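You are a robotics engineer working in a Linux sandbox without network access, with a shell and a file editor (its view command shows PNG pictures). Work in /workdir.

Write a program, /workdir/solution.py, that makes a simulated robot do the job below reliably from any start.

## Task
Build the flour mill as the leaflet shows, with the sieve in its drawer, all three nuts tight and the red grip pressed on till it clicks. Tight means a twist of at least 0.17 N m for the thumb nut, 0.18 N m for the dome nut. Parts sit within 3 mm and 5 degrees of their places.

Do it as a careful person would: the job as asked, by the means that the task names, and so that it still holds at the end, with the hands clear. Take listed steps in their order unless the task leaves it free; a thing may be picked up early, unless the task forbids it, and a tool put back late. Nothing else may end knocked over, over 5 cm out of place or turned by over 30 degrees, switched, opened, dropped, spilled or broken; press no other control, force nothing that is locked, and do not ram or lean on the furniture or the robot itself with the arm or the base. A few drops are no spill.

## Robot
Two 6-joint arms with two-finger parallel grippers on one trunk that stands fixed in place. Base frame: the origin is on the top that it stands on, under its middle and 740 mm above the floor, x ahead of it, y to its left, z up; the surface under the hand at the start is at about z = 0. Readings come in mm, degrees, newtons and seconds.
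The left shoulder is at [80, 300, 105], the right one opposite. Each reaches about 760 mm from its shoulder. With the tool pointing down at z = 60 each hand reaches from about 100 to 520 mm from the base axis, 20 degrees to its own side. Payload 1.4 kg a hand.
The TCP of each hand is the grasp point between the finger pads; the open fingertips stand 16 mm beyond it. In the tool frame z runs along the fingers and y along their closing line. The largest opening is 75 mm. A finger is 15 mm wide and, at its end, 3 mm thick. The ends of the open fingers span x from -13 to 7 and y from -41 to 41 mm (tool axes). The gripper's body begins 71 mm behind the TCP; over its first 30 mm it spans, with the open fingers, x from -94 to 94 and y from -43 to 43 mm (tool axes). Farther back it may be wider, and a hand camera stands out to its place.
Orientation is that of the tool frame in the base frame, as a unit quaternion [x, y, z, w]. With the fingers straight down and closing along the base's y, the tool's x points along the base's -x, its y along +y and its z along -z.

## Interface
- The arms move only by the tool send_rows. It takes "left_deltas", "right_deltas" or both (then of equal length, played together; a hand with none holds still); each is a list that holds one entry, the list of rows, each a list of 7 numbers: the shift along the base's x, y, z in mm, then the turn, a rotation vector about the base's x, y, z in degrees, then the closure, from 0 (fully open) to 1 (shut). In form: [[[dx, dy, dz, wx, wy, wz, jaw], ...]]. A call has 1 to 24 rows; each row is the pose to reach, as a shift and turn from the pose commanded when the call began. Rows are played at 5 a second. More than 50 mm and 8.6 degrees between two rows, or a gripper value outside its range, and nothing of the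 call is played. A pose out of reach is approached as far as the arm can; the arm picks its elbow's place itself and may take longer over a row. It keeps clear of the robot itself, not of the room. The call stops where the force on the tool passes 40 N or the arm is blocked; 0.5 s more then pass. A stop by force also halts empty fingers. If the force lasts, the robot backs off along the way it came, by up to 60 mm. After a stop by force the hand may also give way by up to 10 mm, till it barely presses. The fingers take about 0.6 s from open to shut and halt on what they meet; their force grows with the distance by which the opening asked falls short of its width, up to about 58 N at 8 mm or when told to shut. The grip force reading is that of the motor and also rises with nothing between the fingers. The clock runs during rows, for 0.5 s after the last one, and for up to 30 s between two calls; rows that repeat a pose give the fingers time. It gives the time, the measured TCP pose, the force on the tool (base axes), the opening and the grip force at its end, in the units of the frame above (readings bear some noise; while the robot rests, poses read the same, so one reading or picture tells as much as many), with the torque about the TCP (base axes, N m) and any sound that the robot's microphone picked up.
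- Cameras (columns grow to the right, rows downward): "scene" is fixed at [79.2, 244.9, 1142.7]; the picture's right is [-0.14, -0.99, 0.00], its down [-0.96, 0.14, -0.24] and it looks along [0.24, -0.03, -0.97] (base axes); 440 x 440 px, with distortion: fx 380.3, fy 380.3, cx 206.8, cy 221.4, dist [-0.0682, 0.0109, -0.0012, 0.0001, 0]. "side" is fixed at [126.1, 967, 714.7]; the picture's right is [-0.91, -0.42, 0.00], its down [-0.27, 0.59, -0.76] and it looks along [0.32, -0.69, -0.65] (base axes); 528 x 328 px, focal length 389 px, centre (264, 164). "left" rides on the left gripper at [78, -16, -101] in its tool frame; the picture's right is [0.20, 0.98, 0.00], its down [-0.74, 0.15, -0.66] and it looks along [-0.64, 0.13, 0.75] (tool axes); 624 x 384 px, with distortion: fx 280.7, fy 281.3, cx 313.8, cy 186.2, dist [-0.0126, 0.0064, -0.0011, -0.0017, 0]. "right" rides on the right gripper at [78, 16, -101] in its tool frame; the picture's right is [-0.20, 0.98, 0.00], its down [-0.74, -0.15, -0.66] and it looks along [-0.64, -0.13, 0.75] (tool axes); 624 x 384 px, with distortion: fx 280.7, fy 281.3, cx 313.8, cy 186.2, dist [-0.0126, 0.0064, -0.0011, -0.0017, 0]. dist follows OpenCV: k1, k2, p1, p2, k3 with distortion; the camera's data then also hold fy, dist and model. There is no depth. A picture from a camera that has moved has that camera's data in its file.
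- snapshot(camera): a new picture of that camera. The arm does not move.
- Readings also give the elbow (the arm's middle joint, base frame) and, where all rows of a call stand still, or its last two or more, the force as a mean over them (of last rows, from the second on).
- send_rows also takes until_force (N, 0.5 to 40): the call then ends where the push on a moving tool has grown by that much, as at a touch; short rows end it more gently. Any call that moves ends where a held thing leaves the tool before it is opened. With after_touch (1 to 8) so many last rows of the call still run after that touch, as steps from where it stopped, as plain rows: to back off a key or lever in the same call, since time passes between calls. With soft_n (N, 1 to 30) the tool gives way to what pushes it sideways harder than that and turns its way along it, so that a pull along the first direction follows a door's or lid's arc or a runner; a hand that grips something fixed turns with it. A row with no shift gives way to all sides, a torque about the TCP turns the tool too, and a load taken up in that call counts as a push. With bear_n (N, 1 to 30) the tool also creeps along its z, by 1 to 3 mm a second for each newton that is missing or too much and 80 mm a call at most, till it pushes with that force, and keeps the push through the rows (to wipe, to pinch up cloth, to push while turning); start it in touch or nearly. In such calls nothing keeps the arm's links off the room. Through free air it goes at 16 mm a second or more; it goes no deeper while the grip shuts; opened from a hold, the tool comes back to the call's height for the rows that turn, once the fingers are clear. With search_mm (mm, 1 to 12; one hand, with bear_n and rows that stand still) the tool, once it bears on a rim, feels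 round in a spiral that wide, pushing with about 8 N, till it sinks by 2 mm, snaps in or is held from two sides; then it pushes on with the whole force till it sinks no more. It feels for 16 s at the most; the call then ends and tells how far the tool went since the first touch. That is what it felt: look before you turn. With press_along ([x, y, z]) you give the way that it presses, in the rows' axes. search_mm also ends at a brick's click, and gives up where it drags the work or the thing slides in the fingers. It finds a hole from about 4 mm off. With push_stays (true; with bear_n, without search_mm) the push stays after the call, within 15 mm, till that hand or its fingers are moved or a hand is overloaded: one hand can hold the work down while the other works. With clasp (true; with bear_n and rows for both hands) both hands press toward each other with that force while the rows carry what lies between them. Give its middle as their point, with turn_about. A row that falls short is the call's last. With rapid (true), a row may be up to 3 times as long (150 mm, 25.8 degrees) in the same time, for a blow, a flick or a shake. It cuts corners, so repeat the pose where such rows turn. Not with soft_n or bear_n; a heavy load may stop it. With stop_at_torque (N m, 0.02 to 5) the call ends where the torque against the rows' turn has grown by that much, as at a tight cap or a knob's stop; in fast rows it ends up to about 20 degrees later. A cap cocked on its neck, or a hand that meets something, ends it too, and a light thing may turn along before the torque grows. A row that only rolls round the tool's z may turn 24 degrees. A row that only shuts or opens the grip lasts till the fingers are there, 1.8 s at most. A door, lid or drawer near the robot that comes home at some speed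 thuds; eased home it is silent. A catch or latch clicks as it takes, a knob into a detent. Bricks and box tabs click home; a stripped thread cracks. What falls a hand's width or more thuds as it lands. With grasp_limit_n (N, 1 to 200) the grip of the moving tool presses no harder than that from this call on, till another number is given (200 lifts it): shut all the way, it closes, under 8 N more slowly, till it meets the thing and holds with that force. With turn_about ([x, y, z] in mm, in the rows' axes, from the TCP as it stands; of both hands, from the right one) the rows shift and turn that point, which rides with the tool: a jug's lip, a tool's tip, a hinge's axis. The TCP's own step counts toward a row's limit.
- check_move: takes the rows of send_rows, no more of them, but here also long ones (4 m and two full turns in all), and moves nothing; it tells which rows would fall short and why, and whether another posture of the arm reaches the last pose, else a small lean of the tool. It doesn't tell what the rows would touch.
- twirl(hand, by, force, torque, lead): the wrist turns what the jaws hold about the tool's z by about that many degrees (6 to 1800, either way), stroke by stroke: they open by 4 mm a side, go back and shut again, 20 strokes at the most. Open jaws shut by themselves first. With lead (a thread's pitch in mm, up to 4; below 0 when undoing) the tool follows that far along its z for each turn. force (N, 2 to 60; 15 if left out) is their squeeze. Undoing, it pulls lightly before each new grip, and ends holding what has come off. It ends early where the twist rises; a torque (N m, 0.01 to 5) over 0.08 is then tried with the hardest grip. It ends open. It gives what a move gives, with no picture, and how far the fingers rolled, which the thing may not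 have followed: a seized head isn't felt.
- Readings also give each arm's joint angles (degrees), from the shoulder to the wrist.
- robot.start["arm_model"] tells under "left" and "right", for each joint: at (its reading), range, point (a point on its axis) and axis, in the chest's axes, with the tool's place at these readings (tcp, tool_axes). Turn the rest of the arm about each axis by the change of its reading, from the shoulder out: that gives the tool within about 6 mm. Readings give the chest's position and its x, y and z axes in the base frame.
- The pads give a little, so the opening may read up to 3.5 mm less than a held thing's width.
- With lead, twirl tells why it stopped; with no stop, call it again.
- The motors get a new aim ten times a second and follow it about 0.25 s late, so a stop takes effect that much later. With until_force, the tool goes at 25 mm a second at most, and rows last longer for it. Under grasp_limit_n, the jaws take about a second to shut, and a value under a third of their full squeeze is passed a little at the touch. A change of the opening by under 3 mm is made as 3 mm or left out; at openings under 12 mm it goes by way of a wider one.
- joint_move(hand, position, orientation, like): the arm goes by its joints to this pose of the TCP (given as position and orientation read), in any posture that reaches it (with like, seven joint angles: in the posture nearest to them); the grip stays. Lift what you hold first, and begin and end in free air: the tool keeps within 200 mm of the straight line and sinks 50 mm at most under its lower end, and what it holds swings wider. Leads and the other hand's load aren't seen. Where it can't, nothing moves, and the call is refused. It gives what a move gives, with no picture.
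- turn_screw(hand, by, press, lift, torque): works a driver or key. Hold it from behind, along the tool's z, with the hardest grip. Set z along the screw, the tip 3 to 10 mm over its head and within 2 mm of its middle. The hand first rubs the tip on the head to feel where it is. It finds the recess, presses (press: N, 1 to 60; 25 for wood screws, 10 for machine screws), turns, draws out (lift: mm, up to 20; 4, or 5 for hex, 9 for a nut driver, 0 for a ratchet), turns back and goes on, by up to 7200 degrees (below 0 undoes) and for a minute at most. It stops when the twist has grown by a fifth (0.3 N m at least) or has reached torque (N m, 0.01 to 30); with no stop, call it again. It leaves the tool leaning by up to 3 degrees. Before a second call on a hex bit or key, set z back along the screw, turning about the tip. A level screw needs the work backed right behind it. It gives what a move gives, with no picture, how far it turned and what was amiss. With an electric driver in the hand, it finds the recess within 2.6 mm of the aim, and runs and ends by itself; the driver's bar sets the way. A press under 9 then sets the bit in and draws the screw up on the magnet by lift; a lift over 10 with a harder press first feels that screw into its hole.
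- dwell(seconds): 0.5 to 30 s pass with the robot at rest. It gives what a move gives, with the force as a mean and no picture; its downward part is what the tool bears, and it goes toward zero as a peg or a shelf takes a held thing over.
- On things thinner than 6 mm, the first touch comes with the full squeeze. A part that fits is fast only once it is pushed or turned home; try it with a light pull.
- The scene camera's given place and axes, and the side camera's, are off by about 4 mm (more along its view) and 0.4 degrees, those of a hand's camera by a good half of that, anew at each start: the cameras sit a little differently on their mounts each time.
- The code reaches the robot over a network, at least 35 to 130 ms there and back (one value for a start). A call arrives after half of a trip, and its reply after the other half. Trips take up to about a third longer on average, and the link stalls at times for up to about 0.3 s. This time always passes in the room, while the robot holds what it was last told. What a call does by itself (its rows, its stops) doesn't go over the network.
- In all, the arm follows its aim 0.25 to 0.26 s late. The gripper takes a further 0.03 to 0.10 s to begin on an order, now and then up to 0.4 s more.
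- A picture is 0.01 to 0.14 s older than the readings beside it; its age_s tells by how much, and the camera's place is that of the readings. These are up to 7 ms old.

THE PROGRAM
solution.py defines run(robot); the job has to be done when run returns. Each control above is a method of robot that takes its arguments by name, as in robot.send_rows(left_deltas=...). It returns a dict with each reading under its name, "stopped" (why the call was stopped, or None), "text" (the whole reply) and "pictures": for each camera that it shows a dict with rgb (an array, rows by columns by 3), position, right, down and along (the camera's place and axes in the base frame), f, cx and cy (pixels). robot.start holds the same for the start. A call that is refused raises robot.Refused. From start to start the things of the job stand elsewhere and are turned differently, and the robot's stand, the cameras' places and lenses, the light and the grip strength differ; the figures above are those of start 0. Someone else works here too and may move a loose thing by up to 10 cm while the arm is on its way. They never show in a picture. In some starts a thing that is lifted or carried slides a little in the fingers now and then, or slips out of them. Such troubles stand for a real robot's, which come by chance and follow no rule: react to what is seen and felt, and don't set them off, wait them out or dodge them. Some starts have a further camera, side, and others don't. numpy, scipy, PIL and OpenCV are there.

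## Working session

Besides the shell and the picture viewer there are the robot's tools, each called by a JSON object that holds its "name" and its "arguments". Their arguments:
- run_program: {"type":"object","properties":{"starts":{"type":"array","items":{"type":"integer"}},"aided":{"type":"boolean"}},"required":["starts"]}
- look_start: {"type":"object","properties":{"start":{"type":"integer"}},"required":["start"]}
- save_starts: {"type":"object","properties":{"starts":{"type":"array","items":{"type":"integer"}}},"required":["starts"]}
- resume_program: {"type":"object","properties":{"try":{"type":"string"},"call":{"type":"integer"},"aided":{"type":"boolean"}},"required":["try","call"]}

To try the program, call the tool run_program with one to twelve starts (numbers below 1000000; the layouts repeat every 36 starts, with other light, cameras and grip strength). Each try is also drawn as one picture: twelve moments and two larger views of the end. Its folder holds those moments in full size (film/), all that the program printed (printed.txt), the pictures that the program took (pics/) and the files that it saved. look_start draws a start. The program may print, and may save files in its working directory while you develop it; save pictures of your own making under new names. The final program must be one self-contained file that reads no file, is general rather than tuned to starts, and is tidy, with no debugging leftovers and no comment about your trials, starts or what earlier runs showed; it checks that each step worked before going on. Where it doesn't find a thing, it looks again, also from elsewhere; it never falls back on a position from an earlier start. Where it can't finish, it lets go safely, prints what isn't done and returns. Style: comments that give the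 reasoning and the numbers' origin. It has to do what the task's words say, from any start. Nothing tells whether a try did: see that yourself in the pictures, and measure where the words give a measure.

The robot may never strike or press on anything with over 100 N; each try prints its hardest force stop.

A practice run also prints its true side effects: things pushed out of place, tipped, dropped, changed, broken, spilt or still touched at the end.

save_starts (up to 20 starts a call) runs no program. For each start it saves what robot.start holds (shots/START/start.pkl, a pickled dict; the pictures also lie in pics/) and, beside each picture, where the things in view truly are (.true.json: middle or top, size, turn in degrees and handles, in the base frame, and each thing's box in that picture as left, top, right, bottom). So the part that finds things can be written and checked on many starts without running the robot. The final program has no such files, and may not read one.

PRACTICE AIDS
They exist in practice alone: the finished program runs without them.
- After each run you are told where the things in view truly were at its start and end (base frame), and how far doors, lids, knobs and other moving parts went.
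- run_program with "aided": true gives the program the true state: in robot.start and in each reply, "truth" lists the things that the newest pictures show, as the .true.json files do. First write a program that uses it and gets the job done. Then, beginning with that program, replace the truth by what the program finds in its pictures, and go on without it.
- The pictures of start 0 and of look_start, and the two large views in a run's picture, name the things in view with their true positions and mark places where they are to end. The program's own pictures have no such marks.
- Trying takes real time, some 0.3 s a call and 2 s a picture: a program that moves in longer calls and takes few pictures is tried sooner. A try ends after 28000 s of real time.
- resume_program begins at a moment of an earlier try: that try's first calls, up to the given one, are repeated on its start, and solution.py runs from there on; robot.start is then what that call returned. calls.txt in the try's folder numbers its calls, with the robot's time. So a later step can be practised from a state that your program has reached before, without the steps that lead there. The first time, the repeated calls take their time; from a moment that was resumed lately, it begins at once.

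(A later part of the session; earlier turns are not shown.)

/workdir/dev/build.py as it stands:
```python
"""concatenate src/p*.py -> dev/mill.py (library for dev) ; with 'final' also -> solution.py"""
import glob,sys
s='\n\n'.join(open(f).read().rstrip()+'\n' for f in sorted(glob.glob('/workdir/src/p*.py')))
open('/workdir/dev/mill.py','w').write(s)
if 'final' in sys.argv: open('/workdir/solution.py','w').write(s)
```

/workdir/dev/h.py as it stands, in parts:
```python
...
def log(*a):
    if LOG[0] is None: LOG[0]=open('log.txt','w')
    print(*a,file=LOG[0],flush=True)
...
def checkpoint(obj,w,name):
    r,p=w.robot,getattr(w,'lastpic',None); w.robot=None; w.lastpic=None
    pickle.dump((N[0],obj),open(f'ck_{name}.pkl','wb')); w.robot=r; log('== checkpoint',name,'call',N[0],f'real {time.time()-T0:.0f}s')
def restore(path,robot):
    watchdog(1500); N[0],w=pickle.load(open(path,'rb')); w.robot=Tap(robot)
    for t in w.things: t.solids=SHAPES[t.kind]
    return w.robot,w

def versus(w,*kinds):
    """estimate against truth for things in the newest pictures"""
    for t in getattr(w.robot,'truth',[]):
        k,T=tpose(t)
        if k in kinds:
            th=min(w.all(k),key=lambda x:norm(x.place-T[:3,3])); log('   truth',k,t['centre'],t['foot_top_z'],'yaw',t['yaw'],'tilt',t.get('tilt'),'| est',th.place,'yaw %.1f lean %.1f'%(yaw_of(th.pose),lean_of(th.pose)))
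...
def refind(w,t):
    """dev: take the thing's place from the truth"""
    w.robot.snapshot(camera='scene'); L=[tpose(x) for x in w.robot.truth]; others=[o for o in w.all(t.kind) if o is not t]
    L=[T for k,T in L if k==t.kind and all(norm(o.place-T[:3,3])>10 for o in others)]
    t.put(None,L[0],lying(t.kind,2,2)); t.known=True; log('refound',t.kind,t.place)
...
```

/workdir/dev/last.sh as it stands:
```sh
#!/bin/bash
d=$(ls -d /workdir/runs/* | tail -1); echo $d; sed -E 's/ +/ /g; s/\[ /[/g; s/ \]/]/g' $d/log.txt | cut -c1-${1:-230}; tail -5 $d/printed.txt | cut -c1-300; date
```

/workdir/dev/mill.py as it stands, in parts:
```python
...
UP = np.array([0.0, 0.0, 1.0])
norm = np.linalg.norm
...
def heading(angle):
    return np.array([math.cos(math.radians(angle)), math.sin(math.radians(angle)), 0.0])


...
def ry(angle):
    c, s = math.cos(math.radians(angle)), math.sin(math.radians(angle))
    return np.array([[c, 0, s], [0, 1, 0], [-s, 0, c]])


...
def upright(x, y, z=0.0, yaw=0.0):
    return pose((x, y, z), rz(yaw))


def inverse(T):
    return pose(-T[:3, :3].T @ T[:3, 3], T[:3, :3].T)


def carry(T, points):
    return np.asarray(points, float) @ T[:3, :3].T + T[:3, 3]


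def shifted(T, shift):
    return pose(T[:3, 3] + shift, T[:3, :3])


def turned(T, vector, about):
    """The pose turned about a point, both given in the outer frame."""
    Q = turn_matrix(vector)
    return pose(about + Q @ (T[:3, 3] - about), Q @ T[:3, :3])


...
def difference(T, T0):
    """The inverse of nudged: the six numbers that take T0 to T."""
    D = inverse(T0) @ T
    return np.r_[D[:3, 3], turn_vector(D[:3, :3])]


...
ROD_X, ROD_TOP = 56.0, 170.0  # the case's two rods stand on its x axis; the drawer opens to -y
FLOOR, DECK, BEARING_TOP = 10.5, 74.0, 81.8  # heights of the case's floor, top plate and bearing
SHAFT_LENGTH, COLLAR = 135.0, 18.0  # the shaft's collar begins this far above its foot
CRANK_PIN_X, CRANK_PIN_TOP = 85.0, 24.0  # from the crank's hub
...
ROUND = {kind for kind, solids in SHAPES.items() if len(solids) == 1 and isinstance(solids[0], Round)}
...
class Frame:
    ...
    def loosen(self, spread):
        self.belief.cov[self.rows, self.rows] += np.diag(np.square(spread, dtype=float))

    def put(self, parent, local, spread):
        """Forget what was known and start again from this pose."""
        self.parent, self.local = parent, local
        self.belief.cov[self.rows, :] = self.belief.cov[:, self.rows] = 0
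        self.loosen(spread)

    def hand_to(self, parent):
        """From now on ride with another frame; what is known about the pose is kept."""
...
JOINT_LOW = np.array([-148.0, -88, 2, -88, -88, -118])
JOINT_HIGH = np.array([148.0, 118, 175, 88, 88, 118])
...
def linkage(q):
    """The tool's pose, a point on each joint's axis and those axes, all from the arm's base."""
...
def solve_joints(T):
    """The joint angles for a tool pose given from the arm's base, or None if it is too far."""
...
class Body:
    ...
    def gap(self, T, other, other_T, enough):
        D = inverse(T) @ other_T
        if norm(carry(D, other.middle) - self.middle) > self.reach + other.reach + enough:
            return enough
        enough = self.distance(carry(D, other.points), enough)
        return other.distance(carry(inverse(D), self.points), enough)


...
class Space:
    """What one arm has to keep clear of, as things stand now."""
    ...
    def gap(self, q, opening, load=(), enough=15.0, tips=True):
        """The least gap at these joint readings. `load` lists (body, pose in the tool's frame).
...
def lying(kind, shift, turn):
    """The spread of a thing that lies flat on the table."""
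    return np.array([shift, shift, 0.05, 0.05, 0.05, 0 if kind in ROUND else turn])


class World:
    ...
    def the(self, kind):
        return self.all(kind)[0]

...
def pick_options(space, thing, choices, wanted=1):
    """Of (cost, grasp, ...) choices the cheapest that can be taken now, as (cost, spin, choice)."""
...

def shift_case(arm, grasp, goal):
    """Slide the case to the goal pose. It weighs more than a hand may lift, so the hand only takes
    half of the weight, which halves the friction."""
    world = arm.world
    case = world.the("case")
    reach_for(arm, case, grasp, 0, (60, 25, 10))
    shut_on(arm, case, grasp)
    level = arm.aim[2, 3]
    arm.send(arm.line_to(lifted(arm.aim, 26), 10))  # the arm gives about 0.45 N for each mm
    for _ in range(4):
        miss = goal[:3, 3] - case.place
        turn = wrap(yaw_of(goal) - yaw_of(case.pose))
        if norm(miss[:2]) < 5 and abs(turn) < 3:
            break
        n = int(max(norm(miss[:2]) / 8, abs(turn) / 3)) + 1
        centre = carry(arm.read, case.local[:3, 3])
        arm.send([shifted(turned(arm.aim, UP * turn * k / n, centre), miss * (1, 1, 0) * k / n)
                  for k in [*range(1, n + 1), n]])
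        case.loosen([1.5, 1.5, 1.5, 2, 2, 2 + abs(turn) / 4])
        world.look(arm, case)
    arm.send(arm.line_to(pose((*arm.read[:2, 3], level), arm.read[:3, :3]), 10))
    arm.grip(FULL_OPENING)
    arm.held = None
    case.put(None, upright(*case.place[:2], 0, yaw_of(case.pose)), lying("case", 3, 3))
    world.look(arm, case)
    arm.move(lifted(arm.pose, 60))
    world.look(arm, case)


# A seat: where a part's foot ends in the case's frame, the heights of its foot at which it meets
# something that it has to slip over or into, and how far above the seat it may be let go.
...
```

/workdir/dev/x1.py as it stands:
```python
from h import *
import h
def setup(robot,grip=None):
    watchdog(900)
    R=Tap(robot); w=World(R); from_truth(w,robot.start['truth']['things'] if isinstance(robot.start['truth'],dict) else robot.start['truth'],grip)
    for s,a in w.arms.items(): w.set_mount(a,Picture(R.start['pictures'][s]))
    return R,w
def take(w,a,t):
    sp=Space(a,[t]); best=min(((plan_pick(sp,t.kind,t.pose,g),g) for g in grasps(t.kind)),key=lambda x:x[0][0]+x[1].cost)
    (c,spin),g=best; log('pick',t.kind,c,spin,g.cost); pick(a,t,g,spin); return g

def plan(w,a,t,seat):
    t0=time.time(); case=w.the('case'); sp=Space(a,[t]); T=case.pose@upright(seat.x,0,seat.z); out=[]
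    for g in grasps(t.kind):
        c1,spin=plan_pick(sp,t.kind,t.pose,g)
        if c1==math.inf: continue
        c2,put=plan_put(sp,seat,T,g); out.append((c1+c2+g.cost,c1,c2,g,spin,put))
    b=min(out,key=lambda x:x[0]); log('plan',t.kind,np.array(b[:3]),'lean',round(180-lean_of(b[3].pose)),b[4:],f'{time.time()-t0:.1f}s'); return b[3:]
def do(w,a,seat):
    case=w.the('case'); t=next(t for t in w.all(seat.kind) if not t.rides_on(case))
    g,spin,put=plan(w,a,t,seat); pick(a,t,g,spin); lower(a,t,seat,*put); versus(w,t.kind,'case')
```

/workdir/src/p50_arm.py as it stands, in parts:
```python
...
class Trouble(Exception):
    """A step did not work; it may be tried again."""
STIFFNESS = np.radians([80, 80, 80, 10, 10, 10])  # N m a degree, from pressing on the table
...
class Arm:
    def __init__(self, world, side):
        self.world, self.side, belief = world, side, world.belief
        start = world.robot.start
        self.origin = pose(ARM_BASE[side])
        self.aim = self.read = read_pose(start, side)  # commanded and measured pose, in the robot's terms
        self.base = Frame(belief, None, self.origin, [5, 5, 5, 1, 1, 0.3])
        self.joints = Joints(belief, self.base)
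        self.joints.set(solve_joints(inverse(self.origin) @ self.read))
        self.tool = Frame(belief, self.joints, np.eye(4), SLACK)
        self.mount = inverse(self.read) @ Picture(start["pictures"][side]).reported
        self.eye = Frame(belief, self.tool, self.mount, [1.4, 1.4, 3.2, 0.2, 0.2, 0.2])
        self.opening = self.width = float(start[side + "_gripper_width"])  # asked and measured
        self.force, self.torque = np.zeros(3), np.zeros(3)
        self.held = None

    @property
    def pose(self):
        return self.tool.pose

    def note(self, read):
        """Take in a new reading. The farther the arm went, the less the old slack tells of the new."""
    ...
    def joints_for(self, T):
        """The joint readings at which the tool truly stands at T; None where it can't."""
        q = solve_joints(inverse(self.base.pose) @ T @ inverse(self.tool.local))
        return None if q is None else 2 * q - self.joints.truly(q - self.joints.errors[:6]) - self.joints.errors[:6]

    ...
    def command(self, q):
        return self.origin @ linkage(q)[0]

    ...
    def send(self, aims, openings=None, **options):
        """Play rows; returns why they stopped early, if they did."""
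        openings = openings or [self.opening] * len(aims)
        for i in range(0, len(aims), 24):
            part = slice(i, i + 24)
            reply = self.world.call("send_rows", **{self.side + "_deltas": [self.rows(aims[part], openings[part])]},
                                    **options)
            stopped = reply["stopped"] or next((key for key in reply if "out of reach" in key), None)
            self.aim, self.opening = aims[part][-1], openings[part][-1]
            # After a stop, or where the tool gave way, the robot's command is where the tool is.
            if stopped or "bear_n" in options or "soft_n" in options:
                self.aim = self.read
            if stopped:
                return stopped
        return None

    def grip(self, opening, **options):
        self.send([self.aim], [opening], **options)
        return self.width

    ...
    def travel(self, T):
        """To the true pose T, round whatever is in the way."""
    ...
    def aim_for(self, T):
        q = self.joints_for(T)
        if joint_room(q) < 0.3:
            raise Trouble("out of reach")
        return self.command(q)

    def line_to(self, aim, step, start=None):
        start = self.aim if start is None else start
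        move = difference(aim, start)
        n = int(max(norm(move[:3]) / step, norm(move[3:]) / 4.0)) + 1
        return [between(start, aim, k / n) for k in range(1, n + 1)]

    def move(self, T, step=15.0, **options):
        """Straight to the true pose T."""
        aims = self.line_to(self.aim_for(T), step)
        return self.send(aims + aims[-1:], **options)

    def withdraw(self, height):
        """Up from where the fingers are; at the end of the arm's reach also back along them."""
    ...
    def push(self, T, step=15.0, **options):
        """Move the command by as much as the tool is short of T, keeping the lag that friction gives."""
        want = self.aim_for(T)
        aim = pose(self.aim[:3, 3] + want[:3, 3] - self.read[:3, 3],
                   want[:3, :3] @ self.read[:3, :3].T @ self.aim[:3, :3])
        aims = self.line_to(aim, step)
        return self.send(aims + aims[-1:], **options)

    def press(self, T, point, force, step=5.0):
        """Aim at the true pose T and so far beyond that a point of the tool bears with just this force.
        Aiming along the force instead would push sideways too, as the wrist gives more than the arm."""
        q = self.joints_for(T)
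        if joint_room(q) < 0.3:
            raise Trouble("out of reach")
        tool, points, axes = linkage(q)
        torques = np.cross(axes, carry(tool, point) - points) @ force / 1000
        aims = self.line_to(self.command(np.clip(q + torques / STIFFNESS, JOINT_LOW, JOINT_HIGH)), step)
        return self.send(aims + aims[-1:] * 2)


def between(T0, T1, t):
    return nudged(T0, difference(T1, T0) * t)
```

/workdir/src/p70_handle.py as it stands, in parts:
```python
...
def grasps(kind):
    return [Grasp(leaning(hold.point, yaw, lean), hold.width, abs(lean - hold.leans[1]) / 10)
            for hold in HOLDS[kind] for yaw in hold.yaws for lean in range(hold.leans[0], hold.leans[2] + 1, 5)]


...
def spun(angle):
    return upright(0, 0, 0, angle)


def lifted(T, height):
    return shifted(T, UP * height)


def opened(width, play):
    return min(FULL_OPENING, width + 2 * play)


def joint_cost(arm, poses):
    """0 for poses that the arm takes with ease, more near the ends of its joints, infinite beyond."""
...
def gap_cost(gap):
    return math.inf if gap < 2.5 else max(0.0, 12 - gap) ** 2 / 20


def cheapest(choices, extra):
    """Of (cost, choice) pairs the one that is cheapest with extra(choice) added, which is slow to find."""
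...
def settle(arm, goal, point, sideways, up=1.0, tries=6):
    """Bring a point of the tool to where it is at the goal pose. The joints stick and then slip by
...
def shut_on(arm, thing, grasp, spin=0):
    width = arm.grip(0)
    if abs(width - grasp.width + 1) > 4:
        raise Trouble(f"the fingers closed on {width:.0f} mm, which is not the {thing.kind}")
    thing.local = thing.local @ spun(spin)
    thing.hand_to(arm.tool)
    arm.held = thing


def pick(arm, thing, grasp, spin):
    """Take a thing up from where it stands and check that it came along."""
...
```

View /workdir/tmp/m.png

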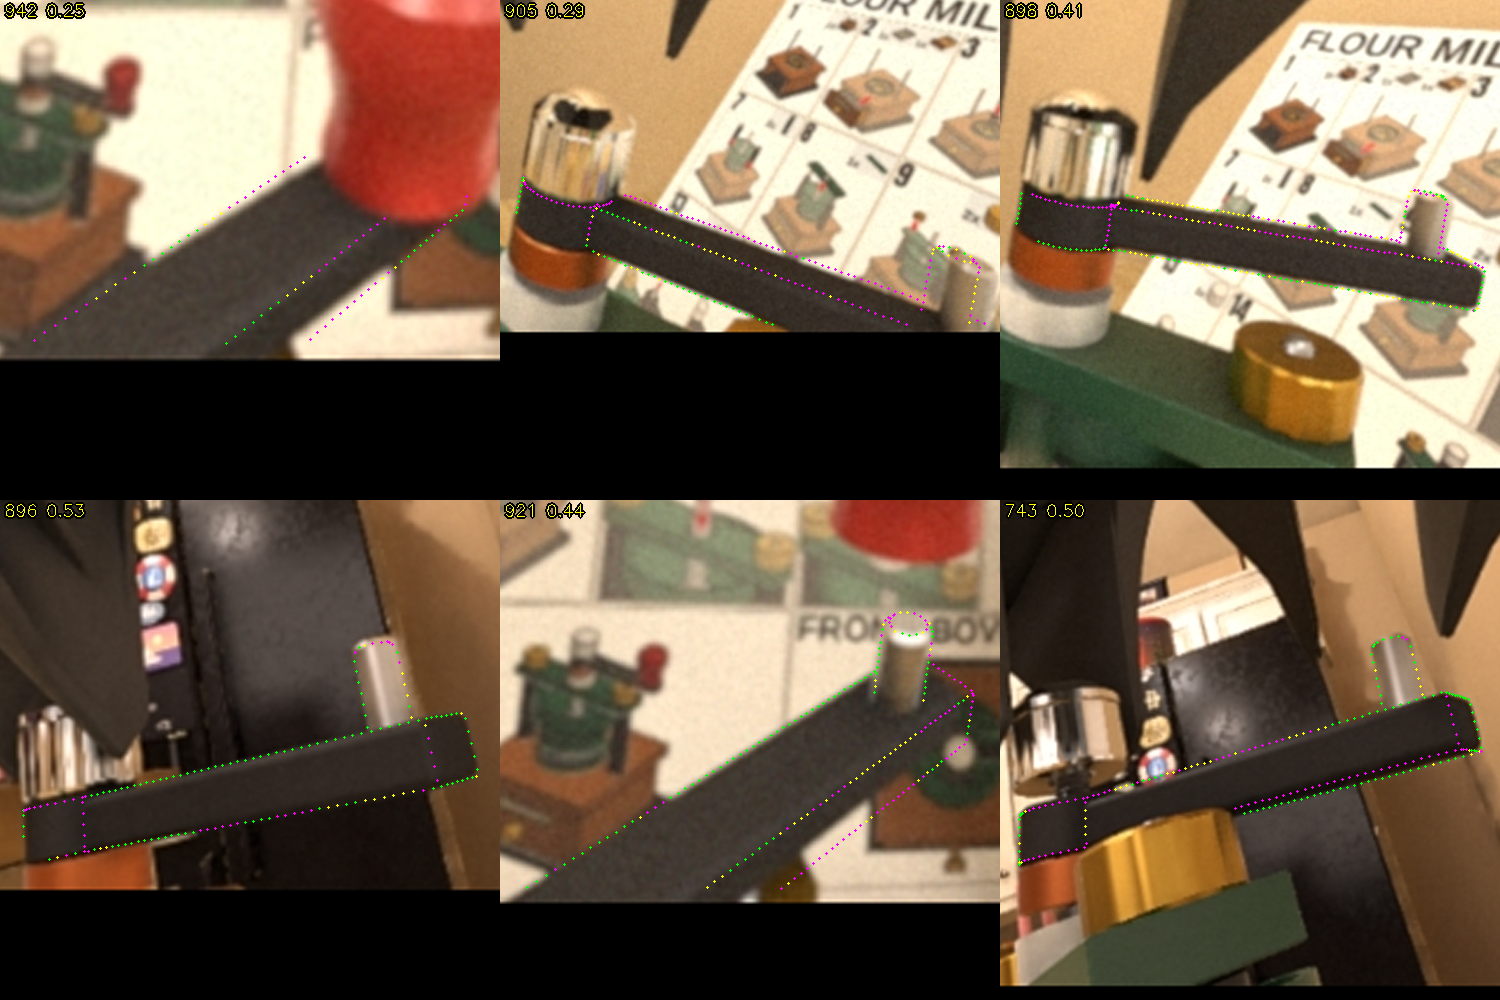

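```bash
cd /workdir; export PYTHONPATH=$PYTHONPATH:/workdir/tmp:/workdir/dev:/workdir/src OMP_NUM_THREADS=1
mkdir -p old; cp -r src old/src_1030
python - <<'E'
p='/workdir/src/p50_arm.py'; s=open(p).read()
a=s.index('    def press(self, T, point'); b=s.index('def between(')
s=s[:a]+'''    def pressing(self, aim, point, force):
        """The aim moved so far on that a point of the tool, if it is stopped, bears with just this force.
        Aiming along the force instead would push sideways too, as the wrist gives more than the arm."""
        q = solve_joints(inverse(self.origin) @ aim)
        if q is None:
            raise Trouble("out of reach")
        tool, points, axes = linkage(q)
        torques = np.cross(axes, carry(tool, point) - points) @ force / 1000
        return self.command(np.clip(q + torques / STIFFNESS, JOINT_LOW, JOINT_HIGH))

    def glide(self, aim, step, **options):
        aims = self.line_to(aim, step)
        return self.send(aims + aims[-1:], **options)


'''+s[b:]
s=s.replace('''        aims = self.line_to(self.aim_for(T), step)
        return self.send(aims + aims[-1:], **options)
''','''        return self.glide(self.aim_for(T), step, **options)
''')
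s=s.replace('''        aims = self.line_to(aim, step)
        return self.send(aims + aims[-1:], **options)

    def pressing''','''        return self.glide(aim, step, **options)

    def pressing''')
s=s.replace('''            # After a stop, or where the tool gave way, the robot's command is where the tool is.
            if stopped or "bear_n" in options or "soft_n" in options:
                self.aim = self.read
            if stopped:
                return stopped
''','''            if stopped:
                self.aim = self.read  # a stop sets the robot's command to where the tool is
            if self.held and self.opening == 0 and self.width < self.clasp - max(1.0, self.clasp / 3):
                raise Trouble(f"the {self.held.kind} has slipped out of the fingers")
            if stopped:
                return stopped
''')
s=s.replace('''        self.held = None

    @property''','''        self.held, self.clasp = None, 0.0  # the thing in the fingers and their width on it

    @property''')
open(p,'w').write(s)
p='/workdir/src/p70_handle.py'; s=open(p).read()
s=s.replace('''    arm.held = thing
''','''    arm.held, arm.clasp = thing, width
''')
open(p,'w').write(s)
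p='/workdir/src/p80_fit.py'; s=open(p).read()
a=s.index('def shift_case'); b=s.index('# A seat:')
open('/workdir/src/p90_site.py','w').write(s[a:b].rstrip()+'\n')
E
cat > src/p80_fit.py <<'E'
# ----------------------------------------------------------------------------
# Lowering parts into their places.
# ----------------------------------------------------------------------------

# A seat: the height of a part's foot when it is home and its place there, in the frame of what it goes
# on; the heights at which that foot meets something that it has to slip over or into; how far above
# the seat it may be let go; and for a nut how far it has to be screwed down, and the thread's pitch.
Seat = collections.namedtuple("Seat", "kind z gates x y on drop thread pitch", defaults=(0, 0, "case", 0, 0, 0))
SHAFT_FOOT = 64.8
SHAFT_TOP, SHOULDER_TOP = SHAFT_FOOT + SHAFT_LENGTH, SHAFT_FOOT + 103
SIEVE_SEAT = Seat("sieve", 24, (46,), y=-8.5, on="drawer", drop=20)
CRANK_SEAT = Seat("crank", SHOULDER_TOP + 9, (SHAFT_TOP,))
DOME_SEAT = Seat("dome nut", SHOULDER_TOP + 20, (SHAFT_TOP,), thread=8, pitch=1.25)
GRIP_SEAT = Seat("grip", 10, (CRANK_PIN_TOP,), x=CRANK_PIN_X, on="crank", thread=2)
NUT_SEATS = [Seat("thumb nut", 156, (ROD_TOP,), x=x, thread=6, pitch=1.0) for x in (ROD_X, -ROD_X)]
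STACK = [
    Seat("shaft", SHAFT_FOOT, (BEARING_TOP,)),
    Seat("cone", 86.8, (SHAFT_TOP, SHOULDER_TOP), drop=32),
    Seat("ring", DECK, (SHAFT_TOP, 81.3), drop=2),
    Seat("hopper", 94, (SHAFT_TOP, 102)),
    *(Seat("pillar", DECK, (ROD_TOP,), x=x, drop=16) for x in (ROD_X, -ROD_X)),
    Seat("bridge", 146, (SHAFT_TOP, ROD_TOP)),
    *NUT_SEATS,
    Seat("bush", 147, (SHAFT_TOP, SHOULDER_TOP, 156)),
    Seat("spacer", SHOULDER_TOP, (SHAFT_TOP,)),
    CRANK_SEAT, DOME_SEAT, GRIP_SEAT,
]


def seated(seat, spin=0.0, above=0.0):
    return upright(seat.x, seat.y, seat.z + above, spin)


def plan_put(space, seat, base, grasp, turns):
    """The cost of lowering a part with this grasp onto a base at that pose, at the best of the
    (cost, spin) turns; then that spin and the height of letting go."""
    T, top = base @ seated(seat, 0, seat.thread), seat.gates[0] - seat.z - seat.thread + 16
    heights = np.r_[np.arange(top, seat.drop + 8, -16), np.arange(seat.drop, -1, -2 if seat.drop < 30 else -4)]
    choices = [(cost + joint_cost(space.arm, [lifted(T @ spun(spin) @ grasp.pose, h) for h in (top, 0)])[0], spin)
               for cost, spin in turns]
    lowest = {}

    def extra(spin):
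        best, least = math.inf, 15.0
        for h in heights:
            # Seated, the fingertips are close over the part below: judge from 3 mm higher.
            q = space.arm.joints_for(lifted(T @ spun(spin) @ grasp.pose, h + 3))
            least = min(least, space.gap(q, opened(grasp.width, 3)) if q is not None else 0)
            if gap_cost(least) == math.inf:
                break
            if h <= seat.drop and gap_cost(least) + h / 6 < best:
                best, lowest[spin] = gap_cost(least) + h / 6, h
        return best

    cost, spin = cheapest(choices, extra)
    return cost, spin, lowest.get(spin)


def feel_in(arm, point, along, twist=0.0):
    """Bear lightly one way and sweep a spiral across it: a part goes in where it passes its hole.
    The joints' friction takes up the first 3 mm or so of the spiral's radius."""
    centre, about = arm.aim, carry(arm.aim, point)
    across = np.linalg.svd(along[None])[2][1:]
    aims = []
    for k in range(22):
        aim = turned(centre, UP * twist * math.sin(k / 2), about)
        aims.append(arm.pressing(shifted(aim, heading(45 * k)[:2] @ across * (1.5 + k / 4)), point, along * 1.5))
    arm.send([between(centre, aims[0], 0.5), *aims, centre])


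def lower(arm, thing, seat, spin, release):
    """Thread the held part down to its seat, or to so far above it."""
    world = arm.world
    base, shaft = world.the(seat.on), world.the("shaft")
    over_shaft = SHAFT_TOP in seat.gates
    if over_shaft:  # it leans by up to a degree in the play of its bearing
        shaft.put(base, seated(STACK[0]), [0.2, 0.2, 0.3, 0.7, 0.7, 0])

    def goal(z, gate):
        T = base.pose @ upright(seat.x, seat.y, z, spin)
        if gate in (SHAFT_TOP, SHOULDER_TOP):
            T[:3, 3] = carry(shaft.pose, UP * (z - SHAFT_FOOT))
        return T @ inverse(thing.local)

    def through(gate):
        return carry(inverse(base.pose), thing.place)[2] < max(gate - 3.5, end + 1.5)

    def look(*more):
        thing.loosen([0.1, 0.1, 0.1, 0.3, 0.3, 0.2])
        world.look(arm, thing, base, *more)
        if not world.seen[thing]:
            raise Trouble(f"the {thing.kind} is not in the fingers")

    arm.travel(goal(seat.gates[0] + 16, None))
    look(*[shaft][:over_shaft])
    end = seat.z + seat.thread + release
    for gate in seat.gates:
        for attempt in range(4):
            if through(gate):
                break
            (arm.move if attempt else arm.push)(goal(gate + 5, gate), step=6)
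            look(*[shaft][:gate == SHAFT_TOP])
            settle(arm, goal(gate + 2.5, gate), thing.local[:3, 3], 0.6, 1.5)
            world.note("aligned", difference(arm.pose @ thing.local, goal(gate, gate) @ thing.local))
            arm.glide(lifted(arm.aim, -10), 1.5)
            world.note("sank to", difference(arm.pose @ thing.local, goal(gate, gate) @ thing.local))
            if not through(gate):
                feel_in(arm, thing.local[:3, 3], -UP, 0 if thing.kind in ROUND else 2)
                world.note("felt", difference(arm.pose @ thing.local, goal(gate, gate) @ thing.local))
        if not through(gate):
            raise Trouble(f"the {thing.kind} does not go on")
    if carry(inverse(base.pose), thing.place)[2] > end + 2:
        arm.push(goal(end + 1, seat.gates[-1]), step=4)
    arm.glide(shifted(arm.aim, (goal(end, seat.gates[-1]) - arm.pose)[:3, 3] * UP - UP * (0 if release else 3)), 3)
    look()
    world.note("end", difference(thing.pose, base.pose @ upright(seat.x, seat.y, end, spin)))


def let_go(arm, thing, seat, spin):
    """Open the fingers and see that the part is down on its seat, or on its thread."""
    world = arm.world
    base, width = world.the(seat.on), arm.width
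    arm.held = None
    thing.hand_to(base)
    left, rest = thing.local, seated(seat, spin, seat.thread)
    # The aim lies beyond the seat; the hand must not sink by that much once it is open.
    arm.glide(lifted(arm.aim, max(0.0, arm.read[2, 3] - arm.aim[2, 3] - 1)), 5)
    arm.grip(opened(width, 4))
    if seat is CRANK_SEAT:  # its weight tips it in the play of its hole
        thing.put(base, rest @ pose(UP, ry(8)), [1.5, 1.5, 0.7, 2, 2, 4])
    else:
        play = 1.2 if seat.gates == (SHAFT_TOP,) else 0.4
        thing.put(base, rest, [play, play, 1.2, 0.7, 0.7, 0 if thing.kind in ROUND else 1.0])
    arm.withdraw(10)
    world.look(arm, thing, base)
    off = difference(thing.local, rest)
    world.note("seated", world.seen[thing], off)
    arm.withdraw(max(25, seat.gates[0] - left[2, 3]))
    if seat is CRANK_SEAT:
        return world.seen[thing] and off[2] < 4
    return world.seen[thing] and off[2] < 2.6 and norm(off[3:5]) < 4
E
cat > src/p82_drawer.py <<'E'
# ----------------------------------------------------------------------------
# The drawer. It is carried in as far as the fingers fit under the case's top
# plate, and then pushed home by its knob.
# ----------------------------------------------------------------------------

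DRAWER_OUT, DRAWER_LET_GO = 135.0, 34.0  # how far it stands out: clear of the case's foot, and at the end
DRAWER_LIFT = 2.8  # half of the room that it has above it in the case


def in_lane(out, above=DRAWER_LIFT):
    return pose((0, -out, FLOOR + above))


def behind_knob(grasp, out):
    """The pose, in the case's frame, of shut fingers that touch the knob of a drawer that is so far out."""
    return in_lane(out, 0) @ shifted(grasp.pose, (0, -27.5, -16))


def lane_poses(grasp):
    """The tool's poses, in the case's frame, all through putting the drawer in."""
    return ([in_lane(DRAWER_OUT, above) @ grasp.pose for above in (25, DRAWER_LIFT)]
            + [in_lane(out) @ grasp.pose for out in (85, DRAWER_LET_GO)]
            + [in_lane(DRAWER_LET_GO, 35) @ grasp.pose, behind_knob(grasp, DRAWER_LET_GO + 10), behind_knob(grasp, 0)])


def plan_lane(space, case, grasp):
    cost, qs = joint_cost(space.arm, [case @ T for T in lane_poses(grasp)])
    if cost == math.inf:
        return cost
    return cost + gap_cost(min(space.gap(q, opening) for q, opening in zip(qs, (13, 13, 13, 21, 21, 0, 0))))


def slide_in(arm, grasp):
    """Carry the held drawer into the case."""
    world = arm.world
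    case, drawer = world.the("case"), world.the("drawer")

    def goal(out, above=DRAWER_LIFT):
        return case.pose @ in_lane(out, above) @ inverse(drawer.local)

    def out():
        return -carry(inverse(case.pose), drawer.place)[1]

    def look():
        drawer.loosen([0.2, 0.2, 0.2, 0.4, 0.4, 0.4])
        case.loosen(lying("case", 0.3, 0.2))
        if not world.look(arm, drawer, case):
            raise Trouble("the drawer is not seen at the case")
        world.note("drawer", difference(drawer.pose, case.pose @ in_lane(0)))

    arm.travel(goal(DRAWER_OUT, 25))
    look()
    mouth = 112  # here the drawer's back comes to the case's walls
    for attempt in range(5):
        arm.move(goal(mouth + 12), step=6)
        look()
        back = carry(drawer.local, (0, 50, 23))
        settle(arm, goal(mouth + 4), back, 0.7, 1.0)
        arm.glide(shifted(arm.aim, case.pose[:3, 1] * 14), 2)
        if out() > mouth - 5:
            feel_in(arm, back, case.pose[:3, 1])
        if out() < mouth - 5:
            break
    else:
        raise Trouble("the drawer does not go into the case")
    for stop in (80, 55, DRAWER_LET_GO):
        arm.push(goal(stop), step=5, until_force=8)
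        look()
    if out() > DRAWER_LET_GO + 20:
        raise Trouble("the drawer sticks")
    arm.glide(lifted(arm.aim, -5), 2)
    stands = out()
    arm.held = None
    drawer.put(case, in_lane(stands, 0), [0.8, 2, 0.3, 0.3, 0.3, 0.8])
    arm.grip(opened(arm.width, 4))
    arm.withdraw(35)


def push_home(arm, grasp):
    world = arm.world
    case, drawer = world.the("case"), world.the("drawer")
    arm.grip(0)
    for force in (3.5, 4.5, 6):  # the case itself slides at about 8 N
        arm.travel(case.pose @ behind_knob(grasp, 10 - drawer.local[1, 3]))
        arm.move(case.pose @ behind_knob(grasp, 0), step=4)
        arm.glide(arm.pressing(arm.aim, UP * 8, case.pose[:3, 1] * force), 4)
        arm.move(case.pose @ behind_knob(grasp, 10), step=8)
        arm.withdraw(20)
        drawer.put(case, in_lane(0, 0), [0.8, 3, 0.3, 0.3, 0.3, 0.5])
        case.loosen(lying("case", 1, 0.5))
        seen = world.look(arm, drawer, case)
        world.note("home", seen, difference(drawer.local, in_lane(0, 0)))
        if seen and drawer.local[1, 3] > -1.5:
            return
    raise Trouble("the drawer does not shut")
E
python dev/build.py
cat > solution.py <<'E'
import sys; sys.path.insert(0,'/workdir/dev')
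from x1 import *
def run(robot):
    R,w=restore('/workdir/runs/012_start0/ck_b.pkl',robot); a=w.builder=w.arms['left']; b=w.arms['right']; case=w.the('case'); w.heard=''
    for x in (a,b): x.clasp=0
    sv=w.the('sieve'); dr=w.the('drawer'); refind(w,sv)
    sp=Space(a,[sv]); ch=[]
    for g in grasps('sieve'):
        c,spin,rel=plan_put(sp,SIEVE_SEAT,dr.pose,g,[(0,0),(0,180)])
        if c<math.inf: ch.append((c+g.cost,g,spin,rel))
    (c,ps,(c2,g,spin,rel)),=pick_options(sp,sv,ch); log('plan',c,c2,ps,spin,rel,g.pose)
    pick(a,sv,g,ps); versus(w,'sieve'); checkpoint((w,spin,rel),w,'held')
    lower(a,sv,SIEVE_SEAT,spin,rel); versus(w,'sieve','drawer'); log(let_go(a,sv,SIEVE_SEAT,spin)); versus(w,'sieve','drawer'); checkpoint(w,w,'sieve')
E
```

```text
(no output)
```

{"name": "resume_program", "arguments": {"try": "012_start0", "call": 39, "aided": true}}

```text
start 0: the program crashed; ended at 62 s after 14 calls; force stops 0; side effects: ml sieve is still touched; picture: runs/040_start0/film.png
truly, at the start (base frame, mm): mill case middle [398.0, 226.0, 85.0], turned -91.0 degrees; flour drawer middle [185.0, 432.0, 24.0], turned 13.0 degrees; flour sieve middle [353.0, 386.0, 10.0], turned 175.0 degrees; mill shaft middle [480.0, 94.0, 72.0], turned -89.0 degrees; grinding cone middle [227.0, 244.0, 13.0], turned 120.0 degrees; grinding ring middle [264.0, 83.0, 14.0], turned 20.0 degrees; mill hopper middle [476.0, -16.0, 23.0], turned -91.0 degrees; pillar middle [368.0, 91.0, 41.0], turned -89.0 degrees; pillar middle [424.0, 93.0, 41.0], turned -89.0 degrees; bridge bar middle [390.0, 584.0, 5.0], turned 3.0 degrees; bearing bush middle [154.0, 114.0, 9.0], turned 124.0 degrees; copper spacer middle [450.0, -101.0, 5.0], turned -49.0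 degrees; crank middle [607.0, 546.0, 12.0], turned 104.0 degrees; thumb nut middle [309.0, 2.0, 6.0], turned -82.0 degrees; thumb nut middle [372.0, -57.0, 6.0], turned -23.0 degrees; dome nut middle [208.0, -104.0, 12.0], turned -16.0 degrees
truly, at the end (base frame, mm): mill case middle [377.0, 239.0, 85.0], turned -52.0 degrees; flour drawer middle [185.0, 432.0, 24.0], turned 13.0 degrees; flour sieve middle [341.0, 394.0, 42.0], turned 172.0 degrees; mill shaft middle [480.0, 94.0, 72.0], turned -89.0 degrees; grinding cone middle [227.0, 244.0, 13.0], turned 120.0 degrees; grinding ring middle [264.0, 83.0, 14.0], turned 20.0 degrees; mill hopper middle [476.0, -16.0, 23.0], turned -91.0 degrees; pillar middle [368.0, 91.0, 41.0], turned -89.0 degrees; pillar middle [424.0, 93.0, 41.0], turned -89.0 degrees; bridge bar middle [390.0, 584.0, 5.0], turned 3.0 degrees; bearing bush middle [154.0, 114.0, 9.0], turned 124.0 degrees; copper spacer middle [450.0, -101.0, 5.0], turned -49.0 degrees; crank middle [607.0, 546.0, 12.0], turned 104.0 degrees; thumb nut middle [309.0, 2.0, 6.0], turned -82.0 degrees; thumb nut middle [372.0, -57.0, 6.0], turned -23.0 degrees; dome nut middle [208.0, -104.0, 12.0], turned -16.0 degrees
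Traceback (most recent call last):
  File "solution.py", line 13, in run
    lower(a,sv,SIEVE_SEAT,spin,rel); versus(w,'sieve','drawer'); log(let_go(a,sv,SIEVE_SEAT,spin)); versus(w,'sieve','drawer'); checkpoint(w,w,'sieve')
    ~~~~~^^^^^^^^^^^^^^^^^^^^^^^^^^
  File "/workdir/dev/mill.py", line 1633, in lower
    arm.travel(goal(seat.gates[0] + 16, None))
    ~~~~~~~~~~^^^^^^^^^^^^^^^^^^^^^^^^^^^^^^^^
  File "/workdir/dev/mill.py", line 932, in travel
    stopped = self.follow(Space(self).route(goal, self.world.random))
                          ~~~~~~~~~~~~~~~~~^^^^^^^^^^^^^^^^^^^^^^^^^
  File "/workdir/dev/mill.py", line 1126, in route
    raise Trouble("no clear way")
mill.Trouble: no clear way
```

```bash
cd /workdir; dev/last.sh 220
```

```text
/workdir/runs/040_start0
refound sieve [345. 395. 0.]
plan 5.14186919055117 4.6956186637985065 0 180 20 [[1. -0. -0.3 2.2]
 [-0. -1. 0. -51.5]
 [-0.3 0. -1. 24.1]
 [0. 0. 0. 1.]]
41 t=47.8 r0.5 l 1 d [0. 0. 0. 0. 0. 0.] j0.76 got [0.2 -0.1 1.2] [-0.3 0.2 -0.2] z 153.9 w 17.9 0.1 F [-2.3 0.1 -1.6] M [-0.03, -0.05, 0.02] 
42 t=51.4 r1.0 l 14 d [-25.4 214.1 -67.3 2.5 4.6 20.5] j0.76 got [-24.2 216.5 -65.4] [2.3 4.4 20.7] z 88.5 w 17.9 0.1 F [-0.4 -0.1 0.7] M [-0.02, 0.01, -0.01] 
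43 look 1.1s bridge n278 e0.81 f0.57 s23 d5.8 | crank n40 e0.57 f0.46 s0 d0.5 | sieve n268 e0.71 f0.28 s4 d2.3
44 t=54.4 r0.7 l 5 d [1.5 -0.8 -38. 0.2 -0.1 -0.3] j0.76 {'until_force': 14} got [2.3 -2. -37.7] [-0.1 -0.2 -0.4] z 50.8 w 17.9 0.1 F [-0.9 0.5 1.3] M [-0.02, 0.01, -0.01] 
45 look 0.9s bridge n289 e0.79 f0.67 s5 d1.9 | sieve n389 e0.59 f0.40 s5 d1.4
46 t=56.5 r0.5 l 3 d [-0.2 0.2 -18.7 0. 0. 0.] j0.76 {'until_force': 14} got [-0.8 -0.9 -20.1] [0.5 0.1 -0.2] z 30.7 w 17.9 0.0 F [-0.4 0.7 1.1] M [-0.04, 0.02, 0.04] 
47 look 1.1s bridge n279 e0.79 f0.73 s5 d1.5 | sieve n456 e0.55 f0.42 s7 d0.5
48 t=58.0 r0.4 l 2 d [-2.6 0.5 -3.5 0. 0. 0.] j0.76 got [-2.4 -0.4 -4.1] [-0.1 0.2 -0.] z 26.6 w 17.9 0.0 F [-0.3 0. 0.7] M [0.0, -0.02, 0.0] 
49 t=59.0 r0.4 l 1 d [0. 0. 0. 0. 0. 0.] j1.00 got [-0.6 1.2 0.2] [0.1 -0. 0.1] z 26.8 w 2.0 57.8 F [0.4 -0.1 0.3] M [0.01, 0.03, 0.04] 
50 look 0.8s sieve n425 e0.61 f0.47 s9 d0.7
51 t=60.8 r0.7 l 4 d [2. -0.4 29.9 0. -0. 0.2] j1.00 got [-0.7 -1.3 26.4] [-0.3 0.5 -0.1] z 53.2 w 2.0 57.8 F [0.4 -0.5 -0.6] M [0.03, -0.02, 0.0] 
52 look 0.7s sieve n420 e0.73 f0.45 s3 d0.5
53 t=62.2 r0.5 l 2 d [-1.1 -0.9 5. -0.3 0.5 -0.] j1.00 got [-1.5 -0.6 5.2] [-0.1 0.5 -0.] z 58.4 w 2.0 57.8 F [0.2 0.5 -1.6] M [0.03, -0.03, 0.0] 
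 truth sieve [341.0, 394.0, 42.0] [31.0, 52.0] yaw 172.0 tilt 1 | est [342. 393.9 32.1] yaw 172.1 lean 1.0
== checkpoint held call 53 real 28s
    stopped = self.follow(Space(self).route(goal, self.world.random))
                          ~~~~~~~~~~~~~~~~~^^^^^^^^^^^^^^^^^^^^^^^^^
  File "/workdir/dev/mill.py", line 1126, in route
    raise Trouble("no clear way")
mill.Trouble: no clear way
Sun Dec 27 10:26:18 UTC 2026
```

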